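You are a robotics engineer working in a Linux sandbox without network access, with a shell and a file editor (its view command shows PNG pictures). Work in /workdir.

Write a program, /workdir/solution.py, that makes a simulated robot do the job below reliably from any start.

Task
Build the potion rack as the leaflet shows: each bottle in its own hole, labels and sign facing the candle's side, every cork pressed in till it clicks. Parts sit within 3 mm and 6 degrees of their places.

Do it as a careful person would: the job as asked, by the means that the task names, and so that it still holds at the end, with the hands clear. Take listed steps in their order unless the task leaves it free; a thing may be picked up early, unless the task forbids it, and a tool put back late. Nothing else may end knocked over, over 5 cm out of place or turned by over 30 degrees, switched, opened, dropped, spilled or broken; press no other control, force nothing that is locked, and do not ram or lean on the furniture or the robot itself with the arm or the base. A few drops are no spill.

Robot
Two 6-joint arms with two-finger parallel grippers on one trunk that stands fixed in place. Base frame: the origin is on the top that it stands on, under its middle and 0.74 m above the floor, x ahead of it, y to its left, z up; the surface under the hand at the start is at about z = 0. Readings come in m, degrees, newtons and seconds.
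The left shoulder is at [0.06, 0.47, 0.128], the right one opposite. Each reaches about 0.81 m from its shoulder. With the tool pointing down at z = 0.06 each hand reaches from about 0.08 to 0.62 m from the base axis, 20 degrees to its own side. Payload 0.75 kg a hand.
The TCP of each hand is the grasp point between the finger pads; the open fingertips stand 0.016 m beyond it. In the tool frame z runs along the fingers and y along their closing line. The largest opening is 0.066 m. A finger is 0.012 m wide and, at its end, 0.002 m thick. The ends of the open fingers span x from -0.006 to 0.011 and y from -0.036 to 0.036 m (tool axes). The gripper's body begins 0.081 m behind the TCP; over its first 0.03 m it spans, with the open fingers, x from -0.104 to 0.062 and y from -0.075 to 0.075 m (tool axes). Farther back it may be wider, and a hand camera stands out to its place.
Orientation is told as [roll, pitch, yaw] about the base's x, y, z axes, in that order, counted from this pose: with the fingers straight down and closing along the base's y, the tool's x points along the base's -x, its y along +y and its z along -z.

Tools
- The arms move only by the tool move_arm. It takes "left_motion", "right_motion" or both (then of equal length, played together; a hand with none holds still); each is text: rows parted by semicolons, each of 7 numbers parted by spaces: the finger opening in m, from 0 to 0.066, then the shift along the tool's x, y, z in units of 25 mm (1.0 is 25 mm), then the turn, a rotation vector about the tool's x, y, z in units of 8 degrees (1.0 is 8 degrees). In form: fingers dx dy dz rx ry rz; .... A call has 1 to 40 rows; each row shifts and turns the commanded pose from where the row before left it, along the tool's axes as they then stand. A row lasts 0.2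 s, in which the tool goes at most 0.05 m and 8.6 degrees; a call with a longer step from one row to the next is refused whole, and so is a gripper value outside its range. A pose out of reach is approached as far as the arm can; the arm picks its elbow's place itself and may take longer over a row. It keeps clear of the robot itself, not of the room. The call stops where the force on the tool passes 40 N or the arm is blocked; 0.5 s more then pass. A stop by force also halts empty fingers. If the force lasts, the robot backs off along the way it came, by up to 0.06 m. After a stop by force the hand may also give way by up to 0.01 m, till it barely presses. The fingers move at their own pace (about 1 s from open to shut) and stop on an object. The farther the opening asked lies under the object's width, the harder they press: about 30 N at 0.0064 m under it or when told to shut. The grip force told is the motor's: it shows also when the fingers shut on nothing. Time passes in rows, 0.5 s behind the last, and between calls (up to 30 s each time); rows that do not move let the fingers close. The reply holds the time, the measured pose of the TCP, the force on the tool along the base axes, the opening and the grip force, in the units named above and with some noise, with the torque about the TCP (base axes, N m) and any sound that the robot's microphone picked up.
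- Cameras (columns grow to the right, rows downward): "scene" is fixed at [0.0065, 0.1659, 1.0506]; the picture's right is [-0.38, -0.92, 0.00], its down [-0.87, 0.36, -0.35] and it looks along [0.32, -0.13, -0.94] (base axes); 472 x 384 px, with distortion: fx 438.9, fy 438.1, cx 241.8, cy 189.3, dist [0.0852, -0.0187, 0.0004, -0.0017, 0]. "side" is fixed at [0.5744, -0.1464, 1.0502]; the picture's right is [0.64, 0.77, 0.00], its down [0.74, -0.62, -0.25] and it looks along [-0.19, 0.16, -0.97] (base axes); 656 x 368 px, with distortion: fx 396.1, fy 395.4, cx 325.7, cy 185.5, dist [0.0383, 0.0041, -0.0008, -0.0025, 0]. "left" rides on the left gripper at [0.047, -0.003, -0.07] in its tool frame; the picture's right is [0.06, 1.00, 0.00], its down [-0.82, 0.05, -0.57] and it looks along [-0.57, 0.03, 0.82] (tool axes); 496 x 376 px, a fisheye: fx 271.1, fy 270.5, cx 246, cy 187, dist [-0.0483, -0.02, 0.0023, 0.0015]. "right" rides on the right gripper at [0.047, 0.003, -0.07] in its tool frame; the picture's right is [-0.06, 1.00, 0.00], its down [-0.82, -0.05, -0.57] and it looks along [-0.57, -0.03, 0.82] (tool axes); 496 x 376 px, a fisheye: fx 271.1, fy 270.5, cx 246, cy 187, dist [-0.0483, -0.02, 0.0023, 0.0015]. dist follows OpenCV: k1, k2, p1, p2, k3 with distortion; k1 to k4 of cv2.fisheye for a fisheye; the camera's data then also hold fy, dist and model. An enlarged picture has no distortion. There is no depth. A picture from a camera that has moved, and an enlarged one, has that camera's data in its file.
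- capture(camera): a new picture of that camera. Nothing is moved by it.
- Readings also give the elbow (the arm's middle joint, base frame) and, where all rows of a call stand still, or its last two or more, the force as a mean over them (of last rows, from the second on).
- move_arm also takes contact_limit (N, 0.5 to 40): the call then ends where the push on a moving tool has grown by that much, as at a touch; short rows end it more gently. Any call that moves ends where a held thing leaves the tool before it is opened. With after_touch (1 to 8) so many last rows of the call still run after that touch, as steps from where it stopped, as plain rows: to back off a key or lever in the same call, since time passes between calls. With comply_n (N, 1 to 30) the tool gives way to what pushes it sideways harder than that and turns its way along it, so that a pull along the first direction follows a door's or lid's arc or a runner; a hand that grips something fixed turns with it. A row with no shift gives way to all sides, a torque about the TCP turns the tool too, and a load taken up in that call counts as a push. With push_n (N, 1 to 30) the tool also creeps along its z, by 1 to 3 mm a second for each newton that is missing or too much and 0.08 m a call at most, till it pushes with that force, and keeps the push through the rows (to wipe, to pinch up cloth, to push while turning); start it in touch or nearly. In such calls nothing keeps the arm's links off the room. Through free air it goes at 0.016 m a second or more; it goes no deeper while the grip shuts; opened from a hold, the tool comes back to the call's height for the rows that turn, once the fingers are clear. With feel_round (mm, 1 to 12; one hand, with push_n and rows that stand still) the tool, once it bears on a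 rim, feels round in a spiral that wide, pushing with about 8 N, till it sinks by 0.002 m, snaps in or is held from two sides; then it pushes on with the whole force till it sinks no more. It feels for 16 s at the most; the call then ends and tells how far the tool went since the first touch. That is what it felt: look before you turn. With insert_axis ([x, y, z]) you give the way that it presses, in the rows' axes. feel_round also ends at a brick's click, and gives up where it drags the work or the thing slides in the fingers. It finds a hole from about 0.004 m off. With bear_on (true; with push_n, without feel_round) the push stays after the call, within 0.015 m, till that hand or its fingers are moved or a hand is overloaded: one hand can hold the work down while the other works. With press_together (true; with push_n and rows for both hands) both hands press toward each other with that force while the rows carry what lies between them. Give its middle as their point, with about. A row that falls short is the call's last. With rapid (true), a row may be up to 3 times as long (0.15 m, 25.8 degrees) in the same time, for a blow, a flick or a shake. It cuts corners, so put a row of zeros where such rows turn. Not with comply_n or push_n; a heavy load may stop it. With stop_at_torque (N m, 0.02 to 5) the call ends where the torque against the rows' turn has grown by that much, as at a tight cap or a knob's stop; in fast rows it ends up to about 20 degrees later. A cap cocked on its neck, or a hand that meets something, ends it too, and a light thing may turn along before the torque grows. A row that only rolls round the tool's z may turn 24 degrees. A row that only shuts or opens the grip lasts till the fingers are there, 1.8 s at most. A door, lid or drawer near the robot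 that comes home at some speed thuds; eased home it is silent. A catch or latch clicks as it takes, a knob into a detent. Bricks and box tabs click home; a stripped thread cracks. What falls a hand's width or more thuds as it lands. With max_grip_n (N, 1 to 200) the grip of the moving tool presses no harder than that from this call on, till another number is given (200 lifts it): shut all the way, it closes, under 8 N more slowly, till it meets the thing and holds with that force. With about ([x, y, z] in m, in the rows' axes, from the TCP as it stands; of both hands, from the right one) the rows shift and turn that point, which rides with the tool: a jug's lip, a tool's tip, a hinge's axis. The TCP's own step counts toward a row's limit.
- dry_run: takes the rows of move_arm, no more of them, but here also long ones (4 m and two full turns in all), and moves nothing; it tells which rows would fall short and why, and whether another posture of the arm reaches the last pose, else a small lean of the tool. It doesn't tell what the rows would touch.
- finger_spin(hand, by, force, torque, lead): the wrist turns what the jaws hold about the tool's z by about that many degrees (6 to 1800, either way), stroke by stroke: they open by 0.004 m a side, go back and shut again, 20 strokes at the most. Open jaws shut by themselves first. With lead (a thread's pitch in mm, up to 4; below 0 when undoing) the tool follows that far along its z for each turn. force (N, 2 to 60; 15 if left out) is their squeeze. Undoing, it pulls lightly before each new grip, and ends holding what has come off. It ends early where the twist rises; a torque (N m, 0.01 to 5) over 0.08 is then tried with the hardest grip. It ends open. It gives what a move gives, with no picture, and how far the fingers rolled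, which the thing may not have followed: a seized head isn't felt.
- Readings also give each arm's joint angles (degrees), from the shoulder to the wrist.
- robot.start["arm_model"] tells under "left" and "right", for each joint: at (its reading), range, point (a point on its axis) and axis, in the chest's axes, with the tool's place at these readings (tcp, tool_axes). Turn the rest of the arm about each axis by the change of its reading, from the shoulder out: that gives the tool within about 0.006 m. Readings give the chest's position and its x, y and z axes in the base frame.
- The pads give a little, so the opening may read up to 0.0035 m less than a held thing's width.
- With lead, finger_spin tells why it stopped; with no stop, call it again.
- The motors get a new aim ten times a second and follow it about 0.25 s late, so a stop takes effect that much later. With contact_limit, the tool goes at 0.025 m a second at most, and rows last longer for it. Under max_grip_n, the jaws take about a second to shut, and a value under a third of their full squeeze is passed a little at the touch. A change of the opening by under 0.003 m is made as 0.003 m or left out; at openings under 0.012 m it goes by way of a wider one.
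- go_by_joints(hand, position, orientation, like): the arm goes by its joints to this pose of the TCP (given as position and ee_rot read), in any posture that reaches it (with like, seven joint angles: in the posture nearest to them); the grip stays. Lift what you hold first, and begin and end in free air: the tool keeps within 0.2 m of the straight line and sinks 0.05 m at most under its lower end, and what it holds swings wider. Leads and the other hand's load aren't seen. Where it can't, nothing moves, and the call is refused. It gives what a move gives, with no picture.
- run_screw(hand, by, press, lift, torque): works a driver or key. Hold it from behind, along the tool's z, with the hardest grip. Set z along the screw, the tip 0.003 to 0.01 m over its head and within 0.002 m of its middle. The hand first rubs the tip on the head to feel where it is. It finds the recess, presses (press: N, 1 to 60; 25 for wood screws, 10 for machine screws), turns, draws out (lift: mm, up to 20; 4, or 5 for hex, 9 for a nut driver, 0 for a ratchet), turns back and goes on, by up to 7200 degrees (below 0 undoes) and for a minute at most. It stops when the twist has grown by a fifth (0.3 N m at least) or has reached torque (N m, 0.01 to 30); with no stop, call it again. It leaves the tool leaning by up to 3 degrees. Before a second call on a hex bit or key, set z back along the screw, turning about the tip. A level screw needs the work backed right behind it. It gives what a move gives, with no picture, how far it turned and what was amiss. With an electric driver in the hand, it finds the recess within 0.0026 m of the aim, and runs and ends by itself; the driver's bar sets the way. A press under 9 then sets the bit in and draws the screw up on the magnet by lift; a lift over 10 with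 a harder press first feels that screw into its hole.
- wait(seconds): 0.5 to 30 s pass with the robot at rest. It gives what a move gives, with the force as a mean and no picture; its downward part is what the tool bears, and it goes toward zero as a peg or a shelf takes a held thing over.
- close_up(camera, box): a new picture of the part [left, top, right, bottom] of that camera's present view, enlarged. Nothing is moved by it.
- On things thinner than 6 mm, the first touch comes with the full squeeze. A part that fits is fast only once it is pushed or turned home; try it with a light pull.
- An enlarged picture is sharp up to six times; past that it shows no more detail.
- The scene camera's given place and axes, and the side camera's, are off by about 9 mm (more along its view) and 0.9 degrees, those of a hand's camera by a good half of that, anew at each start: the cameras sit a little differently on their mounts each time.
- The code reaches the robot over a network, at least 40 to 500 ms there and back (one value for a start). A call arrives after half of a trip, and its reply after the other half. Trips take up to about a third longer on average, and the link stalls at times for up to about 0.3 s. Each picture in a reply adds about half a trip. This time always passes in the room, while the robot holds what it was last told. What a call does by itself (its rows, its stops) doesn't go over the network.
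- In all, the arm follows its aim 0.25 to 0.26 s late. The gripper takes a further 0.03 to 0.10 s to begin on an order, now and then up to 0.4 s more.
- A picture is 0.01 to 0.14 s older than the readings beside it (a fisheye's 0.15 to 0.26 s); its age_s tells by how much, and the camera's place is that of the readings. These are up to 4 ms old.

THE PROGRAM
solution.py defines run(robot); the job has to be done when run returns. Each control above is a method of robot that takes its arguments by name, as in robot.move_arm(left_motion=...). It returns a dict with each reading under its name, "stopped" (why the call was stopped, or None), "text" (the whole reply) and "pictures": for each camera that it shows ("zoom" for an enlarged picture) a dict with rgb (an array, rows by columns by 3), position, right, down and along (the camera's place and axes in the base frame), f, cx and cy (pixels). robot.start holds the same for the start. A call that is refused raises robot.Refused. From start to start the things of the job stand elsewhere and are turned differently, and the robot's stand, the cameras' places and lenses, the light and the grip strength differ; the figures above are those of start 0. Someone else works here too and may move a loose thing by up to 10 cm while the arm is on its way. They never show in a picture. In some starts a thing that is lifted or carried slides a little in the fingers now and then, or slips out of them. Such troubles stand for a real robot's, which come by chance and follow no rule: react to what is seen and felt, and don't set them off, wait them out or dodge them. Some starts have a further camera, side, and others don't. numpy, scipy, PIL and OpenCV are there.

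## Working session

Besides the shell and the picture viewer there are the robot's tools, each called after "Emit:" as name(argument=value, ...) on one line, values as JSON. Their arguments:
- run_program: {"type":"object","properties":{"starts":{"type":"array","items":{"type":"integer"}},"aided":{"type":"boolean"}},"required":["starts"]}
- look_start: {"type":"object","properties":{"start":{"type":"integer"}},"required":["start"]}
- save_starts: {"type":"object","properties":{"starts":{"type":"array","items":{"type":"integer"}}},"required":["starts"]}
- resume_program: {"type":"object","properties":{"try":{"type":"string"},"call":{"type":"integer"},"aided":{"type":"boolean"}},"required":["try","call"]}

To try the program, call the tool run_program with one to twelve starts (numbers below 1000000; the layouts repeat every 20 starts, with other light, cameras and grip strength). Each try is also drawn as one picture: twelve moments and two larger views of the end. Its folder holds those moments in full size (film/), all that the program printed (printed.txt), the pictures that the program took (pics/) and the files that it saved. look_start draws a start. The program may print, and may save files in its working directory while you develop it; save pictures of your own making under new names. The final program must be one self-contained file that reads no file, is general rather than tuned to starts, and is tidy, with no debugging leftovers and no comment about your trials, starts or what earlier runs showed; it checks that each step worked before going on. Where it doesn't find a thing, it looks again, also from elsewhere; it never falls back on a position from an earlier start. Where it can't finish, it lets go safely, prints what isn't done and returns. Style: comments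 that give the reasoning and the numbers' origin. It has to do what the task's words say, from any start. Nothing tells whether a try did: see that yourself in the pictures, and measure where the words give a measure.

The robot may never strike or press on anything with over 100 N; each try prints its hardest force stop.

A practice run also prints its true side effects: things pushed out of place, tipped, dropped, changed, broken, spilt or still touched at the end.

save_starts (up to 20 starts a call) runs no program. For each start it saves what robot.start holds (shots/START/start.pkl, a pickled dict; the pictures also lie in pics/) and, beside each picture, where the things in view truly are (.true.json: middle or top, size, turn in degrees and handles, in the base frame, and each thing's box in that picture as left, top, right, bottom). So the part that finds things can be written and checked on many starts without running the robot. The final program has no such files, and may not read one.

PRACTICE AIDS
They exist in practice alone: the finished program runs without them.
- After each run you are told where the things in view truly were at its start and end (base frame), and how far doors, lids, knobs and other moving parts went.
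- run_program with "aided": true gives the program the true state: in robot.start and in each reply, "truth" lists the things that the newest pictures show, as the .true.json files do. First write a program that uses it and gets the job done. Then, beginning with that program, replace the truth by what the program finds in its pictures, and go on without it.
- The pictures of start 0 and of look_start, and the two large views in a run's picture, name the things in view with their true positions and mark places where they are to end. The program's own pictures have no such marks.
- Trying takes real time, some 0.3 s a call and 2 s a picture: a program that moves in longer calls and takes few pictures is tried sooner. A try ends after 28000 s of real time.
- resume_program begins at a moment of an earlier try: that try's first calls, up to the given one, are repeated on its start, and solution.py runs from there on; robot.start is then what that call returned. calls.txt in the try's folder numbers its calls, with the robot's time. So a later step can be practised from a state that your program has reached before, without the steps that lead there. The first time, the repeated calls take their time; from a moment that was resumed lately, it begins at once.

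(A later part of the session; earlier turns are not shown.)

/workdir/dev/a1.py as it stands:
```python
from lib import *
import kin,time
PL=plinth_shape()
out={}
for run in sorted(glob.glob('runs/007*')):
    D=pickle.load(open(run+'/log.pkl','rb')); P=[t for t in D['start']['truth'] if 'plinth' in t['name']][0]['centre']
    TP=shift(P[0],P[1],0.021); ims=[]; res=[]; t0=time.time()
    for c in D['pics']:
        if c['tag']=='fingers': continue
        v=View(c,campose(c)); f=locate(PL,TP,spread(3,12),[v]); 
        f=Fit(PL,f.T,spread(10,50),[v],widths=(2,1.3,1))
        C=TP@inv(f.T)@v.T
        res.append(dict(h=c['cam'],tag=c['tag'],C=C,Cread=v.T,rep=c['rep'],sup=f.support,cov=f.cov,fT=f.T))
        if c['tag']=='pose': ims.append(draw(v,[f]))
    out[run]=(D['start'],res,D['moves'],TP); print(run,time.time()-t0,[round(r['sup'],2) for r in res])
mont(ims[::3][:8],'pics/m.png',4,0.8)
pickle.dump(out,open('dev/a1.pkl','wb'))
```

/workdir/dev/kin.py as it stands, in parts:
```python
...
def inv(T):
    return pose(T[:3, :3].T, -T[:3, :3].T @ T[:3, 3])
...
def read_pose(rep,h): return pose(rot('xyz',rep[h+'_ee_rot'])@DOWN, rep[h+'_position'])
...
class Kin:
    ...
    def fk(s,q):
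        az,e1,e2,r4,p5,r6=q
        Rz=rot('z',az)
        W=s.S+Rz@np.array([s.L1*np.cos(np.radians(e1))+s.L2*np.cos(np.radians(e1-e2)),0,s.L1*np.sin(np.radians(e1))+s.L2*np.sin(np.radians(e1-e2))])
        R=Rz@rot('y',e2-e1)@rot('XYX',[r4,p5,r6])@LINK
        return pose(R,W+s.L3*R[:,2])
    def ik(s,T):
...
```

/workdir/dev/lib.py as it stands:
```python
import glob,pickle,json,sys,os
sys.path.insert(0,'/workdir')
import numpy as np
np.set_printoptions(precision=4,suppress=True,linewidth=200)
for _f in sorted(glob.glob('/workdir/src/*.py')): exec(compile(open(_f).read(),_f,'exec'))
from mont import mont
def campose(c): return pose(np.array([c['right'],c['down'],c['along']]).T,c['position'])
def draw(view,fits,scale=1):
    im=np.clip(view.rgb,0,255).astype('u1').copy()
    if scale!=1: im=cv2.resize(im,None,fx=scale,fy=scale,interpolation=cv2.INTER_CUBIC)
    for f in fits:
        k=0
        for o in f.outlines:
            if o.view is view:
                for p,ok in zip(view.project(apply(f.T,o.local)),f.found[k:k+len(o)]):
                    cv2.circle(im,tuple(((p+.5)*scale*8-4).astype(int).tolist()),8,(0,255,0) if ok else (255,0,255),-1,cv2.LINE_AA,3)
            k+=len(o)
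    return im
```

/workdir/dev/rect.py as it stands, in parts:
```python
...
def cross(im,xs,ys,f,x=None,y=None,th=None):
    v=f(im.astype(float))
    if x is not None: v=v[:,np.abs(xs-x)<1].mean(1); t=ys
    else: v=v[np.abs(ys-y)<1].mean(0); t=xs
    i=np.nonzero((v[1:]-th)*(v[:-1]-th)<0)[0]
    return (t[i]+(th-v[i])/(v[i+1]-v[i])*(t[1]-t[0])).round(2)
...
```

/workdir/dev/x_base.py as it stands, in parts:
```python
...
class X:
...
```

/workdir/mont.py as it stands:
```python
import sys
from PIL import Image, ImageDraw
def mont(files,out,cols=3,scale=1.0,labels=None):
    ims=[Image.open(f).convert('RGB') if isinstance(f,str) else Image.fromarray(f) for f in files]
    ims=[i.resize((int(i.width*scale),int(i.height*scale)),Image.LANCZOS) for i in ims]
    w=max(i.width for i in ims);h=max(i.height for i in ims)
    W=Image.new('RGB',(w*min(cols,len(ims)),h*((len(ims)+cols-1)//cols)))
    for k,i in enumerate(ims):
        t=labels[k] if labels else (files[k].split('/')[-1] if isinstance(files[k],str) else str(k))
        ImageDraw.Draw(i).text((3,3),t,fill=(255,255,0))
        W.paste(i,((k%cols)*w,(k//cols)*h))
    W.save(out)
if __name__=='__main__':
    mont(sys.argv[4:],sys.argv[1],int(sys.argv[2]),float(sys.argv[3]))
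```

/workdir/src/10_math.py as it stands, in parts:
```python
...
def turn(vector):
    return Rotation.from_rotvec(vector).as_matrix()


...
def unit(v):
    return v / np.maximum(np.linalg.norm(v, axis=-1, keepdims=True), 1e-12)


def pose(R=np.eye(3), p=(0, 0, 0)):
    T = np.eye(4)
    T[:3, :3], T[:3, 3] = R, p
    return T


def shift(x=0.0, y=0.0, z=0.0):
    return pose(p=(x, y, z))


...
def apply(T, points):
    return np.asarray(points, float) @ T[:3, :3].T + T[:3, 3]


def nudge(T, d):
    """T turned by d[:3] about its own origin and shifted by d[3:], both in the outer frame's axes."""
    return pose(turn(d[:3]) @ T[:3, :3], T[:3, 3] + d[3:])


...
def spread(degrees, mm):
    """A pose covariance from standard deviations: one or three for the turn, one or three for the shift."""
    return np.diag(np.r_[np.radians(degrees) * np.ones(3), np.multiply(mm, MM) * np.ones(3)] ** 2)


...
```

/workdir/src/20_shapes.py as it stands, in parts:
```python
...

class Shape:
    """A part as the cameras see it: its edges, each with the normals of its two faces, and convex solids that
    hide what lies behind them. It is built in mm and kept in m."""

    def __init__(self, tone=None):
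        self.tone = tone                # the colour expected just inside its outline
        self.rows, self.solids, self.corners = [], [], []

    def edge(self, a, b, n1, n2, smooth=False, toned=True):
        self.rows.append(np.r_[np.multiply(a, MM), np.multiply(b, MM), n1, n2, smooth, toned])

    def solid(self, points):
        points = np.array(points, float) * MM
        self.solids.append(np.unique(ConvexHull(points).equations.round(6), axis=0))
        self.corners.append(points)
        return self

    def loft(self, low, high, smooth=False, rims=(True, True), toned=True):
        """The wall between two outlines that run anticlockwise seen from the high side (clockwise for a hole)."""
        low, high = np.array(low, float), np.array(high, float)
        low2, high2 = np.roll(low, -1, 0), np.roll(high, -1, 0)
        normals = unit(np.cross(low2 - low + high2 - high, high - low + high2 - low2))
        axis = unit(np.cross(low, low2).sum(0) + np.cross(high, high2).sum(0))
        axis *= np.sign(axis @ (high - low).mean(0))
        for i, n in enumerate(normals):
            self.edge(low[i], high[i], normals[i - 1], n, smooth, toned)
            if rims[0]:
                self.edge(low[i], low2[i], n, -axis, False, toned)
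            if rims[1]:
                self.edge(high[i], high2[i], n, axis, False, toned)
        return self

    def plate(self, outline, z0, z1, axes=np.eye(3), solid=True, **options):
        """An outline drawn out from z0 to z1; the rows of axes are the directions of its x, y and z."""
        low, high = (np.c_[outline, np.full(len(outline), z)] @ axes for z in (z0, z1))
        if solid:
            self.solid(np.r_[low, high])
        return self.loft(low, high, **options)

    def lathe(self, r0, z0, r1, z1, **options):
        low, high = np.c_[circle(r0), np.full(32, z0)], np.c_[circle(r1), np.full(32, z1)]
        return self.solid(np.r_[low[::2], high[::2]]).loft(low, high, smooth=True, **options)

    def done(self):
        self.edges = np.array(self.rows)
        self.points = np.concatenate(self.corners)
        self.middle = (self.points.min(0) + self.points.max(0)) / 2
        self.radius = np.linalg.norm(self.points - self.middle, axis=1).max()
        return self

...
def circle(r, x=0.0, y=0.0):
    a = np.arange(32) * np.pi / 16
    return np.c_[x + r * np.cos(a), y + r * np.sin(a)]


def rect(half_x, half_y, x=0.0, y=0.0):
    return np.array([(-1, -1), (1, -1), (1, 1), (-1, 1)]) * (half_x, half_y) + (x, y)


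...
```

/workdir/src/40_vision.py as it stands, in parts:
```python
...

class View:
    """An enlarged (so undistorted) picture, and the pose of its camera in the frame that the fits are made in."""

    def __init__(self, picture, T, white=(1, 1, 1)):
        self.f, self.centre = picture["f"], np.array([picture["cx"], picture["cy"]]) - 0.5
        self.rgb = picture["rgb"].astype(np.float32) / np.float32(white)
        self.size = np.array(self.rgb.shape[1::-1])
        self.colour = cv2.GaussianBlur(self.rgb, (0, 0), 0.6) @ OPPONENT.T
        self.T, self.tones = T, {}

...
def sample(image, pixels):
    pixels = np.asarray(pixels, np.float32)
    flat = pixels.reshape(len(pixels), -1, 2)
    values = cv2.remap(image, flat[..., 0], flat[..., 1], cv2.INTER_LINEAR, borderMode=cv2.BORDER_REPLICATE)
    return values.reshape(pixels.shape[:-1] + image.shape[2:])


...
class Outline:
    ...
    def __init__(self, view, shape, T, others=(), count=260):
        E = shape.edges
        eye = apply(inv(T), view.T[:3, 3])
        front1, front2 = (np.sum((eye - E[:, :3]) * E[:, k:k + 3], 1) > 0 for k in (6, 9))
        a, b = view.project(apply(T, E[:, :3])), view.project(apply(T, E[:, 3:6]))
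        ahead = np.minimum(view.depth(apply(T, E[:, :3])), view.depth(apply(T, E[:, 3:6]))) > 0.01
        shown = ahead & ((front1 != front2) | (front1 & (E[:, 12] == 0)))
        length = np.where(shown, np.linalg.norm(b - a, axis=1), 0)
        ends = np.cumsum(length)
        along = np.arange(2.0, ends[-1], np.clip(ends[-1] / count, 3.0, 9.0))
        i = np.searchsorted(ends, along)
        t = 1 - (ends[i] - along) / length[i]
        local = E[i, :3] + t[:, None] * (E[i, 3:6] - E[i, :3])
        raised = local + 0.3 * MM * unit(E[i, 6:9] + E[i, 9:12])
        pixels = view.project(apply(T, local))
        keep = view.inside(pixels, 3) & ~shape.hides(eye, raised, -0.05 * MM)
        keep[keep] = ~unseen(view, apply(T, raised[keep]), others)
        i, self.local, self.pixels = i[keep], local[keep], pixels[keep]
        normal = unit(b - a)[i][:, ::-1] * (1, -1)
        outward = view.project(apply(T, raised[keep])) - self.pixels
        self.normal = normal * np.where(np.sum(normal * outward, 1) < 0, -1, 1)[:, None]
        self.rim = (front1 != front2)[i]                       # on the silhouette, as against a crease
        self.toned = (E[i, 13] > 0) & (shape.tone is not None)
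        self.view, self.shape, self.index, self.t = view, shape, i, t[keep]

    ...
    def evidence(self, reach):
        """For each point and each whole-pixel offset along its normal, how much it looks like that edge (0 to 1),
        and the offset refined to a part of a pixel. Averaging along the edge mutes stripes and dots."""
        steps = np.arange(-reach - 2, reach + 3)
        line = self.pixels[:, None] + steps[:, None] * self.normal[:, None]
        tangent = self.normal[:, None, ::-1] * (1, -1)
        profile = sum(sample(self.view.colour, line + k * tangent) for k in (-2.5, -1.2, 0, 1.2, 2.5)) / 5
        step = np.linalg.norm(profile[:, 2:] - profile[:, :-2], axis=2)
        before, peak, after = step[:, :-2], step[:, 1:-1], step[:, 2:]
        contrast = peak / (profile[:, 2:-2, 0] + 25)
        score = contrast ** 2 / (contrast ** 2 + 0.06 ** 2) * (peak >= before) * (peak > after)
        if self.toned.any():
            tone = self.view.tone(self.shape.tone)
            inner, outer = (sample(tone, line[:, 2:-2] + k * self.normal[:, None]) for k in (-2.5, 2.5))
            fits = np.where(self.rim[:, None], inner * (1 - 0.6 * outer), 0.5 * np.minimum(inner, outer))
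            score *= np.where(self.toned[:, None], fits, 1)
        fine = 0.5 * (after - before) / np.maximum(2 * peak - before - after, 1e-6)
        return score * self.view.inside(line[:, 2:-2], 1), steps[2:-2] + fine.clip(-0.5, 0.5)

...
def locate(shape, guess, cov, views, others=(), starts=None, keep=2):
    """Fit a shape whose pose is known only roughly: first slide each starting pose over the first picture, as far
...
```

View /workdir/pics/m.png

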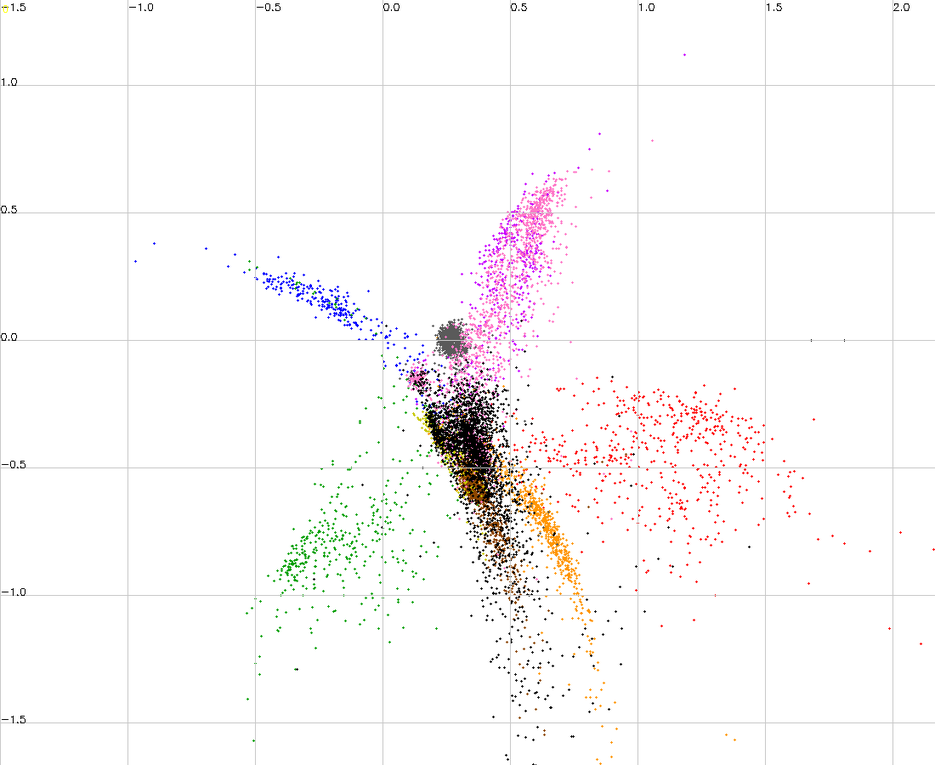

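```bash
cd /workdir; python3 - <<'E'
import re
s=open('src/20_shapes.py').read()
s=s.replace('''    def lathe(self''','''    def face(self, outline, z):
        """The outline of an upward face, whatever lies beyond it."""
        for a, b in zip(outline, np.roll(outline, -1, 0)):
            outward = unit(np.array([b[1] - a[1], a[0] - b[0], 0]))
            self.edge(np.r_[a, z], np.r_[b, z], EZ, unit(0.05 * outward - EZ))
        return self

    def lathe(self''')
open('src/20_shapes.py','w').write(s)
s=open('src/40_vision.py').read()
s=s.replace('''class View:''','''def ramp(x, zero, one):
    return np.clip((x - zero) / (one - zero), 0, 1)


def tone_map(rgb, name):
    """Colours are told by u = log(red / green) and v = log(blue / green), which shading leaves alone. With the
    board balanced to BOARD_RGB, wood of any shade lies near u + 0.3 v = 0.2, v < -0.25."""
    log = np.log(rgb + 4)
    u, v, light = log[..., 0] - log[..., 1], log[..., 2] - log[..., 1], rgb.mean(-1)
    return {
        "red": lambda: ramp(u + 0.5 * v, 0.36, 0.52) * ramp(v, 0.1, -0.05) * ramp(u, 0.55, 0.7),
        "green": lambda: ramp(u + 0.3 * v, 0.0, -0.14) * ramp(v, -0.2, -0.35),
        "blue": lambda: ramp(v - u, -0.2, 0.0) * ramp(u, 0.2, 0.1) * ramp(light, 25, 35),
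        "purple": lambda: ramp(v + 0.5 * u, 0.16, 0.32) * ramp(v, -0.15, -0.03) * ramp(u, 0.25, 0.35),
        "orange": lambda: ramp(u + 0.3 * v, 0.29, 0.38) * ramp(v, -0.4, -0.55) * ramp(u + 0.5 * v, 0.6, 0.45),
        "slate": lambda: ramp(v, -0.3, -0.15) * ramp(light, 18, 32) * ramp(np.abs(u - 0.28), 0.25, 0.15),
        "black": lambda: ramp(rgb[..., 0], 90, 55),
    }[name]().astype(np.float32)


class View:''')
open('src/40_vision.py','w').write(s)
E
cat > src/30_parts.py <<'E'
def plinth_shape():
    s = Shape("slate").solid(np.r_[np.c_[rect(42, 118), [-13] * 4], np.c_[rect(42, 118), [0] * 4]])
    for outline in (rect(42, 118), rect(18.2, 3.2, 12, 97)[::-1], rect(18.2, 3.2, 12, -97)[::-1],
                    circle(8.3, -29, -62)[::-1]):
        s.face(outline, 0)
    return s.done()
E
python3 dev/a1.py | sed 's/np.float64//g; s/[()]//g' | cut -c1-400
cat > dev/a2.py <<'E'
from lib import *
import kin
from scipy.optimize import least_squares
out=pickle.load(open('dev/a1.pkl','rb'))
for run,(start,res,moves,TP) in out.items():
  for h in('right','left'):
    K=kin.Kin(start,h); X=inv(kin.read_pose(start,h))@campose(start['pictures'][h])
    rs=[r for r in res if r['h']==h and r['sup']>0.7]
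    print(run,h,len(rs))
    if run.endswith('0'):
      for r in rs:
        Tr=r['Cread']@inv(X); q=K.ik(Tr); d=gap(r['C']@inv(X),Tr)
        if r['tag']=='hyst' and h=='right' or r['tag']=='pose' and h=='left': print('  ',r['tag'],q.round(1),'dq',(K.ik(r['C']@inv(X))-q).round(2),'rot',np.degrees(d[:3]).round(2),'pos',(d[3:]*1000).round(1),'sd',np.degrees(np.sqrt(np.diag(r['cov'])[:3])).round(2))
E
python3 dev/a2.py
```

```text
runs/007_start0 2.1626195907592773 [0.84, 0.8, 0.75, 0.68, 0.74, 0.8, 0.85, 0.87, 0.9, 0.9, 0.88, 0.87, 0.83, 0.86, 0.82, 0.84, 0.98, 0.95, 0.83, 0.87, 0.61, 0.84, 0.75, 1.0, 0.95, 0.95, 0.67, 0.86, 0.86, 0.86, 0.87, 0.87, 0.87, 0.85, 0.84, 0.82, 0.78, 0.81, 0.8, 0.81, 1.0, 0.94, 0.8, 0.98, 0.98, 0.99, 0.87, 0.88, 1.0, 0.88, 0.95, 0.71, 0.99, 0.92]
runs/007_start2 2.057204008102417 [0.83, 0.79, 0.75, 0.64, 0.7, 0.79, 0.84, 0.88, 0.92, 0.97, 0.93, 0.88, 0.84, 0.86, 0.75, 0.83, 0.96, 0.86, 0.77, 0.84, 0.98, 0.58, 0.81, 0.73, 0.98, 0.96, 0.79, 0.88, 0.88, 0.9, 0.93, 0.92, 0.91, 0.88, 0.85, 0.82, 0.83, 0.85, 0.86, 0.9, 0.99, 1.0, 0.67, 0.97, 0.99, 0.86, 0.73, 0.98, 0.71, 0.99, 0.76, 0.98, 1.0, 0.98]
runs/007_start7 2.167595624923706 [0.83, 0.79, 0.73, 0.63, 0.73, 0.8, 0.85, 0.89, 0.94, 0.98, 0.93, 0.88, 0.84, 0.89, 1.0, 0.85, 0.97, 0.98, 0.86, 0.86, 0.63, 0.83, 0.78, 0.99, 0.96, 0.95, 0.71, 0.91, 0.91, 0.92, 0.94, 0.93, 0.93, 0.91, 0.89, 0.87, 0.84, 0.85, 0.88, 0.87, 1.0, 0.97, 0.82, 0.97, 0.91, 0.99, 1.0, 0.93, 0.95, 0.97, 0.97, 0.97, 0.99, 1.0]
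runs/007_start0 right 24
   hyst [64.9 67.9 81.7 -9.5 73.1 67.4] dq [-5.    3.98  5.01  4.83 -3.49 -8.5 ] rot [3.17 2.99 2.65] pos [ 10.2 -22.6   0.8] sd [0.43 0.92 0.28]
   hyst [66.  68.6 82.4 -9.1 74.1 68.7] dq [-5.4   3.87  4.41  5.23 -2.61 -9.3 ] rot [3.02 3.65 2.85] pos [ 11.4 -23.    2.6] sd [0.54 1.14 0.36]
   hyst [66.9 69.6 83.6 -8.1 74.6 69.2] dq [-5.49  3.82  3.81  5.2  -1.53 -9.63] rot [2.63 3.94 2.99] pos [ 11.3 -23.4   5.1] sd [0.7  1.31 0.49]
   hyst [67.2 70.7 84.3 -7.5 75.1 70. ] dq [-5.54  3.91  3.84  5.12 -1.41 -9.74] rot [2.59 3.89 3.08] pos [ 11.3 -23.9   5.3] sd [0.74 1.34 0.52]
   hyst [66.2 70.6 83.1 -8.4 74.4 68.8] dq [-5.7   4.2   4.73  5.42 -2.65 -9.66] rot [3.13 3.59 2.95] pos [ 11.5 -24.7   2.8] sd [0.58 1.19 0.39]
   hyst [65.2 69.8 82.4 -9.4 73.1 67.9] dq [-3.58  1.1   0.92  3.05  0.62 -5.77] rot [0.07 2.8  1.38] pos [ 10.  -14.9   1.4] sd [0.51 0.9  0.28]
   hyst [ 64.2  68.6  81.2 -10.4  72.3  66.6] dq [-5.48  4.03  5.12  5.7  -3.6  -8.55] rot [3.49 3.44 2.12] pos [ 10.7 -23.7   0.1] sd [0.42 0.92 0.25]
   hyst [ 63.3  67.9  80.3 -11.6  71.1  65.7] dq [-4.12 -1.46 -3.52  4.46  4.66 -6.53] rot [-1.38  4.87  0.69] pos [ 13.7 -10.4   4.4] sd [0.47 0.79 0.21]
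   hyst [ 62.2  66.7  79.  -12.4  70.3  64.5] dq [-5.45 -2.64 -5.81  6.65  6.76 -8.5 ] rot [-1.35  7.15  0.63] pos [ 18.1 -10.9   5.9] sd [0.5  0.93 0.19]
   hyst [ 62.9  66.6  79.6 -11.9  70.7  65.5] dq [-5.49 -2.49 -6.    6.72  7.02 -8.64] rot [-1.24  7.23  0.71] pos [ 17.9 -10.3   8.3] sd [0.51 0.93 0.22]
   hyst [ 63.8  66.7  80.7 -11.   72.1  66.4] dq [-4.87  3.72  4.88  4.89 -4.05 -7.94] rot [3.49 2.79 2.31] pos [ 10.7 -20.6  -0.1] sd [0.37 0.86 0.22]
   hyst [64.9 67.7 81.8 -9.9 72.5 67.6] dq [-4.97  3.87  4.82  4.89 -3.39 -8.45] rot [3.11 3.03 2.59] pos [ 10.3 -22.1   1. ] sd [0.42 0.9  0.27]
runs/007_start0 left 27
   pose [-41.5  69.5  80.7 -29.   68.4  56.9] dq [ 1.91  0.98  0.67 -1.92  0.52  4.66] rot [-2.06 -0.9  -1.99] pos [4.4 7.9 6.4] sd [0.16 0.43 0.08]
   pose [-60.6  55.4  56.8   3.   85.2 -98.7] dq [ 2.03 -0.42 -1.95 -3.57  2.05  5.36] rot [-1.12  3.14 -3.23] pos [4.2 2.4 6.4] sd [0.38 0.55 0.14]
   pose [-63.3  46.5  37.5   2.6 101.8 -47.4] dq [ 0.52  0.3  -1.15 -1.39  1.48  3.53] rot [-0.58  1.45 -3.19] pos [-1.4  2.2  8.4] sd [0.56 0.58 0.2 ]
   pose [-60.4  76.5  77.9   0.2  70.9 -27.3] dq [ 0.87  1.38  0.54 -1.52  0.55  3.76] rot [-0.46  0.15 -2.69] pos [-1.8  6.   6.4] sd [0.31 0.5  0.14]
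   pose [-55.   51.9  41.2  -7.3 101.5  -7.8] dq [ 1.18  1.1   0.38 -1.6   0.33  4.03] rot [-1.7   0.76 -3.17] pos [1.5 5.5 8. ] sd [0.3  0.78 0.1 ]
   pose [-56.   62.3  61.6  -5.3  83.4  18.2] dq [ 1.35  1.17  0.52 -1.72  0.26  4.24] rot [-1.36  0.48 -2.89] pos [1.9 6.  7.1] sd [0.24 0.73 0.09]
   pose [-54.1  54.5  52.1  -7.7  88.1 -27.2] dq [ 1.09  1.18  0.56 -1.69  0.41  3.93] rot [-1.47  0.64 -2.93] pos [0.4 5.4 7.8] sd [0.43 0.93 0.13]
   pose [-76.4  63.   67.6  18.5  82.  -44.3] dq [ 0.41  1.25  0.38 -1.65  0.57  3.73] rot [ 0.43  1.54 -2.85] pos [-3.3  4.6  5.9] sd [0.36 0.37 0.29]
   pose [-46.7  57.8  64.5 -19.8  78.5  40.9] dq [ 1.6   1.01  0.63 -1.76  0.28  4.38] rot [-2.12 -0.16 -2.4 ] pos [4.1 6.7 7. ] sd [0.19 0.62 0.08]
   pose [ -61.4   50.8   48.6   -0.7   90.2 -108.9] dq [ 2.29 -2.38 -5.61 -3.95  4.74  4.95] rot [-0.79  3.94 -3.13] pos [7.3 0.  9.2] sd [0.45 0.64 0.16]
   pose [-76.7  67.3  77.9  22.4  72.2 -81.4] dq [-0.09  1.09  0.43 -1.32  0.71  3.02] rot [ 0.84  1.06 -2.39] pos [-5.6  4.1  4.1] sd [0.34 0.3  0.28]
   pose [-64.   54.   57.8   4.2  86.3 -45.1] dq [ 0.43  0.54 -0.71 -1.32  1.47  3.37] rot [-0.21  1.38 -2.76] pos [-2.2  2.1  8. ] sd [0.67 1.12 0.28]
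   pose [ -59.5   51.5   40.6    2.9  101.1 -125.1] dq [ 0.54 -0.99 -3.08 -1.69  2.32  3.56] rot [-0.56  1.62 -3.29] pos [-0.6 -1.5  7.2] sd [0.55 0.87 0.13]
   pose [-65.9  91.1 109.7  10.7  41.9 -52.3] dq [ 0.32  1.85  1.14 -1.08  0.36  3.17] rot [ 0.26 -0.51 -2.  ] pos [-3.5  7.2  3.3] sd [0.29 0.37 0.23]
runs/007_start2 right 25
runs/007_start2 left 26
runs/007_start7 right 25
runs/007_start7 left 27
```

```bash
cd /workdir; python3 - <<'E'
s=open('src/20_shapes.py').read()
s=s.replace('''    def __init__(self, tone=None):
        self.tone = tone                # the colour expected just inside its outline
''','''    def __init__(self, tone=None):
        self.tone = tone                # the colour expected just inside the edges that are added next
''')
s=s.replace('''smooth=False, toned=True):
        self.rows.append(np.r_[np.multiply(a, MM), np.multiply(b, MM), n1, n2, smooth, toned])''','''smooth=False):
        self.rows.append(np.r_[np.multiply(a, MM), np.multiply(b, MM), n1, n2, smooth, TONES.index(self.tone)])

    def add(self, other, T=np.eye(4)):
        """Take in a finished shape at a pose."""
        E, R = other.edges, T[:3, :3].T
        self.rows += list(np.c_[apply(T, E[:, :3]), apply(T, E[:, 3:6]), E[:, 6:9] @ R, E[:, 9:12] @ R, E[:, 12:]])
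        self.solids += [planes @ inv(T) for planes in other.solids]
        self.corners += [apply(T, points) for points in other.corners]
        return self''')
s=s.replace(", rims=(True, True), toned=True)",", rims=(True, True))").replace("smooth, toned)","smooth)").replace(", False, toned)",")")
s=s.replace('''class Shape:''','''TONES = (None, "red", "green", "blue", "purple", "orange", "slate", "black")


class Shape:''')
open('src/20_shapes.py','w').write(s)
s=open('src/40_vision.py').read()
s=s.replace("self.toned = (E[i, 13] > 0) & (shape.tone is not None)","self.tones = E[i, 13].astype(int)")
s=s.replace('''        if self.toned.any():
            tone = self.view.tone(self.shape.tone)
            inner, outer = (sample(tone, line[:, 2:-2] + k * self.normal[:, None]) for k in (-2.5, 2.5))
            fits = np.where(self.rim[:, None], inner * (1 - 0.6 * outer), 0.5 * np.minimum(inner, outer))
            score *= np.where(self.toned[:, None], fits, 1)
''','''        for tone in set(self.tones) - {0}:
            own = self.tones == tone
            inner, outer = (sample(self.view.tone(TONES[tone]), line[own, 2:-2] + k * self.normal[own, None])
                            for k in (-2.5, 2.5))
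            score[own] *= np.where(self.rim[own, None], inner * (1 - 0.85 * outer), 0.5 * np.minimum(inner, outer))
''')
open('src/40_vision.py','w').write(s)
E
cat >> src/30_parts.py <<'E'

def block(half_x, half_y, z0, z1, x=0.0, y=0.0):
    return np.r_[np.c_[rect(half_x, half_y, x, y), [z0] * 4], np.c_[rect(half_x, half_y, x, y), [z1] * 4]]

def shelf_shape():
    s = Shape("orange").plate(rect(27, 108), -4, 0, solid=False)
    holes = [(3.4, -97)] + [(15.5, y) for y in (-69, -23, 23, 69)] + [(3.4, 97)]
    for half, y in holes:
        s.plate(rect(15.5, half, 0, y)[::-1], -4, 0, solid=False)
    sides = [-108] + [y + k * half for half, y in holes for k in (-1, 1)] + [108]
    for a, b in zip(sides[::2], sides[1::2]):
        s.solid(block(16, (b - a) / 2, -4, 0, 0, (a + b) / 2))
    for x in (-21.25, 21.25):
        s.solid(block(5.75, 108, -4, 0, x))
    return s.done()
E
sed -i 's/^PL=plinth_shape()/PL=Shape().add(plinth_shape()).add(shelf_shape(),shift(-0.098,0,-0.001)).done()/; s/if c\[.tag.\]==.pose.: ims.append(draw(v,\[f\]))/ims.append(draw(v,[f]))/; s/^mont(ims.*/ /; s/    out\[run\]=/    if run.endswith("0"): mont([ims[i] for i in (0,5,7,8)],"pics\/m.png",4,0.9)\n    out[run]=/' dev/a1.py; python3 dev/a1.py | sed 's/np.float64//g; s/[()]//g' | cut -c1-400; python3 dev/a2.py | head -14
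```

```text
runs/007_start0 4.489282608032227 [0.86, 0.86, 0.76, 0.77, 0.49, 0.83, 0.88, 0.9, 0.92, 0.92, 0.92, 0.91, 0.86, 0.44, 0.52, 0.69, 0.82, 0.49, 0.6, 0.78, 0.73, 0.83, 0.77, 0.79, 0.52, 0.61, 0.69, 0.79, 0.8, 0.81, 0.8, 0.78, 0.79, 0.8, 0.78, 0.75, 0.71, 0.73, 0.77, 0.78, 0.74, 0.92, 0.83, 0.84, 0.84, 0.74, 0.8, 0.7, 0.67, 0.85, 0.64, 0.79, 0.9, 0.66]
runs/007_start2 3.707536220550537 [0.78, 0.77, 0.75, 0.74, 0.74, 0.77, 0.79, 0.82, 0.82, 0.87, 0.83, 0.83, 0.78, 0.78, 0.48, 0.61, 0.75, 0.55, 0.57, 0.63, 0.71, 0.69, 0.75, 0.73, 0.45, 0.45, 0.87, 0.77, 0.78, 0.33, 0.45, 0.34, 0.8, 0.79, 0.78, 0.78, 0.73, 0.8, 0.78, 0.8, 0.83, 0.59, 0.83, 0.45, 0.76, 0.76, 0.75, 0.65, 0.78, 0.82, 0.79, 0.76, 0.35, 0.74]
runs/007_start7 4.297252655029297 [0.77, 0.73, 0.7, 0.69, 0.74, 0.74, 0.78, 0.79, 0.8, 0.85, 0.86, 0.72, 0.76, 0.6, 0.88, 0.69, 0.77, 0.61, 0.56, 0.66, 0.65, 0.75, 0.66, 0.72, 0.86, 0.89, 0.56, 0.77, 0.81, 0.78, 0.8, 0.78, 0.81, 0.78, 0.8, 0.77, 0.75, 0.79, 0.78, 0.79, 0.69, 0.89, 0.83, 0.81, 0.77, 0.79, 0.78, 0.7, 0.74, 0.66, 0.83, 0.68, 0.77, 0.93]
runs/007_start0 right 18
   hyst [64.9 67.9 81.7 -9.5 73.1 67.4] dq [-1.26 -0.87 -0.78 -0.03  2.17 -1.95] rot [-2.37  0.93  0.33] pos [ 6.7 -8.1 -2.5] sd [0.19 0.24 0.08]
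   hyst [66.  68.6 82.4 -9.1 74.1 68.7] dq [-1.29 -0.86 -0.72 -0.04  2.11 -1.96] rot [-2.35  0.92  0.34] pos [ 6.9 -8.  -2.5] sd [0.22 0.28 0.09]
   hyst [66.9 69.6 83.6 -8.1 74.6 69.2] dq [-1.23 -0.85 -0.81 -0.12  2.36 -1.9 ] rot [-2.49  0.87  0.36] pos [ 6.6 -8.1 -1.7] sd [0.26 0.35 0.12]
   hyst [68.1 70.6 84.8 -6.9 75.8 70.5] dq [-1.19 -0.94 -1.05 -0.46  2.45 -1.78] rot [-2.52  0.52  0.4 ] pos [ 7.7 -7.2 -0.8] sd [0.16 0.22 0.09]
   hyst [66.2 70.6 83.1 -8.4 74.4 68.8] dq [-1.23 -0.85 -0.75 -0.06  2.21 -1.91] rot [-2.42  0.88  0.36] pos [ 6.4 -7.9 -2.3] sd [0.25 0.31 0.11]
   hyst [65.2 69.8 82.4 -9.4 73.1 67.9] dq [-1.28 -0.88 -0.79 -0.02  2.17 -1.97] rot [-2.38  0.9   0.32] pos [ 6.8 -8.  -2.5] sd [0.21 0.25 0.09]
   hyst [ 64.2  68.6  81.2 -10.4  72.3  66.6] dq [-1.23 -0.87 -0.8   0.13  2.28 -1.63] rot [-2.36  1.08 -0.06] pos [ 6.  -8.2 -2.7] sd [0.18 0.22 0.07]
   hyst [ 63.3  67.9  80.3 -11.6  71.1  65.7] dq [-1.21 -0.91 -0.86  0.02  2.18 -1.93] rot [-2.39  0.94  0.24] pos [ 6.6 -8.  -2.8] sd [0.15 0.19 0.06]
   hyst [ 62.2  66.7  79.  -12.4  70.3  64.5] dq [-1.19 -0.95 -0.95  0.07  2.38 -1.93] rot [-2.51  1.06  0.17] pos [ 6.2 -8.4 -2.9] sd [0.13 0.17 0.05]
   hyst [ 62.9  66.6  79.6 -11.9  70.7  65.5] dq [-1.19 -0.91 -0.89  0.01  2.2  -1.91] rot [-2.38  0.94  0.23] pos [ 6.6 -8.  -2.7] sd [0.14 0.18 0.05]
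   hyst [ 63.8  66.7  80.7 -11.   72.1  66.4] dq [-1.26 -0.92 -0.87 -0.01  1.89 -1.96] rot [-2.11  0.83  0.32] pos [ 7.3 -7.2 -2.5] sd [0.16 0.2  0.06]
   hyst [64.9 67.7 81.8 -9.9 72.5 67.6] dq [-1.27 -0.89 -0.83 -0.01  2.18 -1.97] rot [-2.37  0.93  0.31] pos [ 6.9 -8.  -2.4] sd [0.19 0.24 0.08]
runs/007_start0 left 24
```

View /workdir/pics/m.png

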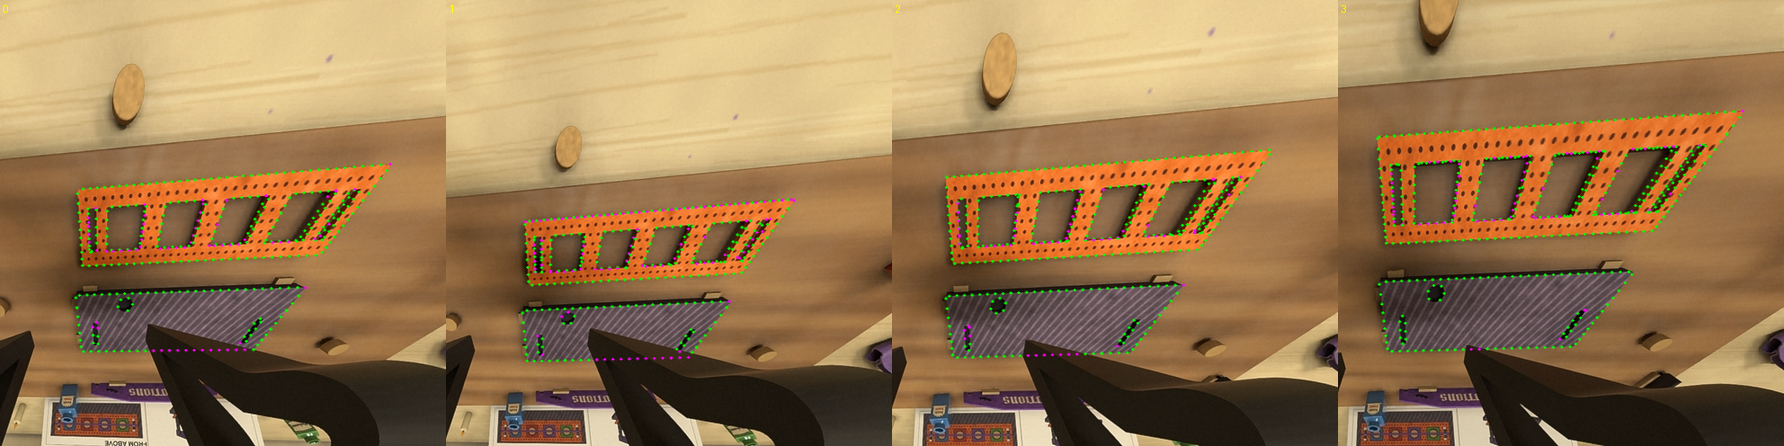

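```bash
cd /workdir; python3 - <<'E'
s=open('src/40_vision.py').read()
s=s.replace('''            score[own] *= np.where(self.rim[own, None], inner * (1 - 0.85 * outer), 0.5 * np.minimum(inner, outer))
''','''            ends = np.maximum(1 - 0.85 * outer, darker[own] * self.brink[own, None])
            score[own] *= np.where(self.rim[own, None], inner * ends, 0.5 * np.minimum(inner, outer))
''')
s=s.replace('''        for tone in set(self.tones)''','''        darker = ramp(profile[:, 4:, 0] / (profile[:, :-4, 0] + 1), 0.8, 0.6)
        for tone in set(self.tones)''')
s=s.replace('''        self.tones = E[i, 13]''','''        self.brink = np.sum(E[i, 6:9] * E[i, 9:12], 1) < -0.99  # of a face, with its own shaded wall perhaps beyond
        self.tones = E[i, 13]''')
open('src/40_vision.py','w').write(s)
s=open('src/30_parts.py').read()
s=s.replace('.plate(rect(27, 108), -4, 0, solid=False)','.face(rect(27, 108), 0)').replace("s.plate(rect(15.5, half, 0, y)[::-1], -4, 0, solid=False)","s.face(rect(15.5, half, 0, y)[::-1], 0)")
open('src/30_parts.py','w').write(s)
E
cat > dev/a3.py <<'E'
from lib import *
import kin
from scipy.optimize import least_squares
PL=Shape().add(plinth_shape()).add(shelf_shape(),shift(-0.098,0,-0.001)).done()
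def model(K,q,X,v):
    e1=np.radians(q[1]); e2=np.radians(q[1]-q[2]); T=K.fk(q)
    az=np.radians(q[0]); out=np.array([np.cos(az),np.sin(az),0]); tz=T[:3,2]@out
    dq=v[:6].copy()
    dq[1]+=v[12]*np.cos(e1)+v[13]*np.cos(e2)+v[15]*tz; dq[2]+=v[14]*np.cos(e2)+v[16]*tz
    dq[4]+=v[17]*tz; dq[3]+=v[18]*(T[:3,2]@np.cross(EZ,out))
    return nudge(K.fk(q+dq),np.r_[np.radians(v[19:22]),v[22:25]*MM])@X@pose(turn(np.radians(v[6:9])),v[9:12]*MM)
for run in sorted(glob.glob('runs/007*')):
    D=pickle.load(open(run+'/log.pkl','rb')); P=[t for t in D['start']['truth'] if 'plinth' in t['name']][0]['centre']
    TP=shift(P[0],P[1],0.021); start=D['start']
    for h in('right','left'):
        K=kin.Kin(start,h); X=inv(kin.read_pose(start,h))@campose(start['pictures'][h])
        cs=[c for c in D['pics'] if c['cam']==h and c['tag']!='fingers'][8:]
        qs=[K.ik(campose(c)@inv(X)) for c in cs]; v=np.zeros(25)
        for it in range(3):
            obs=[]
            for c,q in zip(cs,qs):
                V=View(c,model(K,q,X,v)); f=locate(PL,TP,spread(3,10) if it==0 else spread(1,3),[V])
                if f.support>0.7: obs.append((q,TP@inv(f.T)@V.T,np.linalg.cholesky(f.info+np.eye(6)).T))
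            def res(v,raw=False):
                r=[]
                for q,C,Lc in obs:
                    d=gap(model(K,q,X,v)@inv(C)@TP,TP); r.append(np.r_[np.degrees(d[:3]),d[3:]*1000] if raw else Lc@d)
                return np.array(r) if raw else np.r_[np.ravel(r),v/sd]
            for name,sd in (('offs+cam',np.r_[[2]*6,[.7]*3,[4]*3,[1e-4]*13]),('+sag',np.r_[[2]*6,[.7]*3,[4]*3,[1]*7,[1e-4]*6]),('+base',np.r_[[2]*6,[.7]*3,[4]*3,[1]*7,[.5]*3,[2]*3])):
                if it<2 and name!='+base': continue
                r=least_squares(res,np.zeros(25),loss='soft_l1',x_scale=sd); v=r.x
                if it==2: print(run[-7:],h,len(obs),name,'rms',res(v,True).std(0).round(2),'q',v[:6].round(1),'cam',v[6:12].round(1),'sag',v[12:19].round(1),v[19:].round(1) if name=='+base' else '')
E
python3 dev/a3.py
```

```text
_start0 right 17 offs+cam rms [0.29 0.26 0.07 0.42 0.71 0.64] q [-1.2 -0.2 -0.3  0.   1.8 -1.6] cam [ 0.4 -0.1 -0.4  0.9 -0.7  2.7] sag [ 0.  0. -0. -0.  0.  0.  0.] 
_start0 right 17 +sag rms [0.29 0.19 0.04 0.44 0.45 0.36] q [-1.  -1.7 -1.2 -0.2  2.2 -1.5] cam [ 0.3  0.2 -0.  -1.2  1.3 -0.9] sag [ 0.9  0.1  0.1  0.8  0.8 -0.8  0.8] 
_start0 right 17 +base rms [0.15 0.12 0.03 0.39 0.43 0.28] q [-0.5 -0.3 -0.2 -0.   2.  -1. ] cam [ 0.1  0.1 -0.  -1.1 -0.8  0.5] sag [-0.2  0.   0.3  0.   0.5 -0.3 -0.1] [-0.1 -0.   0.1  6.8  2.1  1.9]
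_start0 left 19 offs+cam rms [0.07 0.11 0.04 0.2  0.23 0.2 ] q [ 0.7 -0.   0.1 -1.4 -0.1  3.4] cam [-0.5 -0.1  0.1  2.2  0.7 -9.3] sag [-0. -0.  0.  0. -0. -0. -0.] 
_start0 left 19 +sag rms [0.07 0.07 0.04 0.16 0.23 0.19] q [ 0.7  0.3  1.  -1.4 -0.2  3.4] cam [-0.4 -0.1  0.2  1.9  0.4 -8.4] sag [-0.2  0.  -0.8 -0.4 -0.6  0.6 -0.2] 
_start0 left 19 +base rms [0.06 0.08 0.04 0.15 0.24 0.2 ] q [ 0.3 -0.3  0.3 -1.3 -0.1  3.3] cam [-0.4 -0.   0.2  1.5  0.1 -8.2] sag [ 0.2 -0.1 -0.4  0.2  0.   0.2 -0.3] [-0.3  0.1  0.2  1.8  2.   2.4]
_start2 right 19 offs+cam rms [0.13 0.24 0.03 0.31 0.37 0.4 ] q [-0.3  0.2  0.5  1.7 -1.1 -0.5] cam [-0.6  0.7  0.2  3.4  5.3 -7.1] sag [-0. -0.  0.  0. -0. -0. -0.] 
_start2 right 19 +sag rms [0.11 0.07 0.04 0.13 0.29 0.19] q [-0.4  1.4  1.1  1.9 -1.3 -0.7] cam [-0.5  0.6  0.1  4.2  4.3 -4.9] sag [-0.7 -0.5 -0.2 -0.7 -0.4  0.3 -0.5] 
_start2 right 19 +base rms [0.06 0.06 0.02 0.12 0.2  0.15] q [-0.6  0.8  0.6  1.8 -1.3 -1. ] cam [-0.5  0.6  0.1  4.5  3.5 -3.9] sag [-0.4 -0.3 -0.  -0.2  0.   0.2 -0.4] [ 0.1  0.3 -0.2 -2.1 -0.9  1.4]
_start2 left 19 offs+cam rms [0.1  0.17 0.04 0.2  0.17 0.21] q [-0.1  0.1 -0.1 -1.2 -0.8  1.6] cam [ 0.   0.   0.3 -2.6 -1.4 -3.7] sag [-0. -0.  0.  0. -0. -0. -0.] 
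_start2 left 19 +sag rms [0.12 0.1  0.03 0.11 0.15 0.2 ] q [-0.1  0.1 -0.9 -1.2 -0.7  1.6] cam [ 0.   0.1  0.3 -2.8 -1.7 -2.9] sag [-0.1  0.1  0.8  0.1  0.5 -0.5 -0.2] 
_start2 left 19 +base rms [0.07 0.07 0.02 0.08 0.12 0.14] q [ 0.2  0.4 -0.6 -1.1 -0.9  2. ] cam [ 0.1  0.   0.4 -2.7 -1.  -3.5] sag [-0.1  0.   0.6 -0.2 -0.1 -0.1  0.1] [-0.   0.3  0.2 -2.3 -0.8 -2. ]
_start7 right 19 offs+cam rms [0.06 0.04 0.03 0.11 0.16 0.13] q [-0.9 -0.1 -0.1  1.9  0.7 -1.2] cam [-0.   0.2 -0.   0.8  1.2  0.4] sag [-0. -0.  0.  0. -0. -0. -0.] 
_start7 right 19 +sag rms [0.06 0.06 0.03 0.12 0.13 0.12] q [-0.9 -0.3 -0.1  2.   0.7 -1.2] cam [-0.1  0.2 -0.   0.9  0.8  0.7] sag [ 0.2  0.1 -0.1  0.5  0.3 -0.2 -0.1] 
_start7 right 19 +base rms [0.07 0.03 0.03 0.1  0.08 0.13] q [-0.9  0.3  0.3  2.1  0.7 -0.9] cam [-0.1  0.2  0.   0.7  0.8  0.6] sag [-0.1 -0.1 -0.2  0.1 -0.   0.  -0.3] [-0.1 -0.2  0.3  1.8  0.7 -0.1]Traceback (most recent call last):
  File "/workdir/dev/a3.py", line 22, in <module>
    V=View(c,model(K,q,X,v)); f=locate(PL,TP,spread(3,10) if it==0 else spread(1,3),[V])
             ~~~~~^^^^^^^^^
  File "/workdir/dev/a3.py", line 6, in model
    e1=np.radians(q[1]); e2=np.radians(q[1]-q[2]); T=K.fk(q)
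                  ~^^^
TypeError: 'NoneType' object is not subscriptable
```

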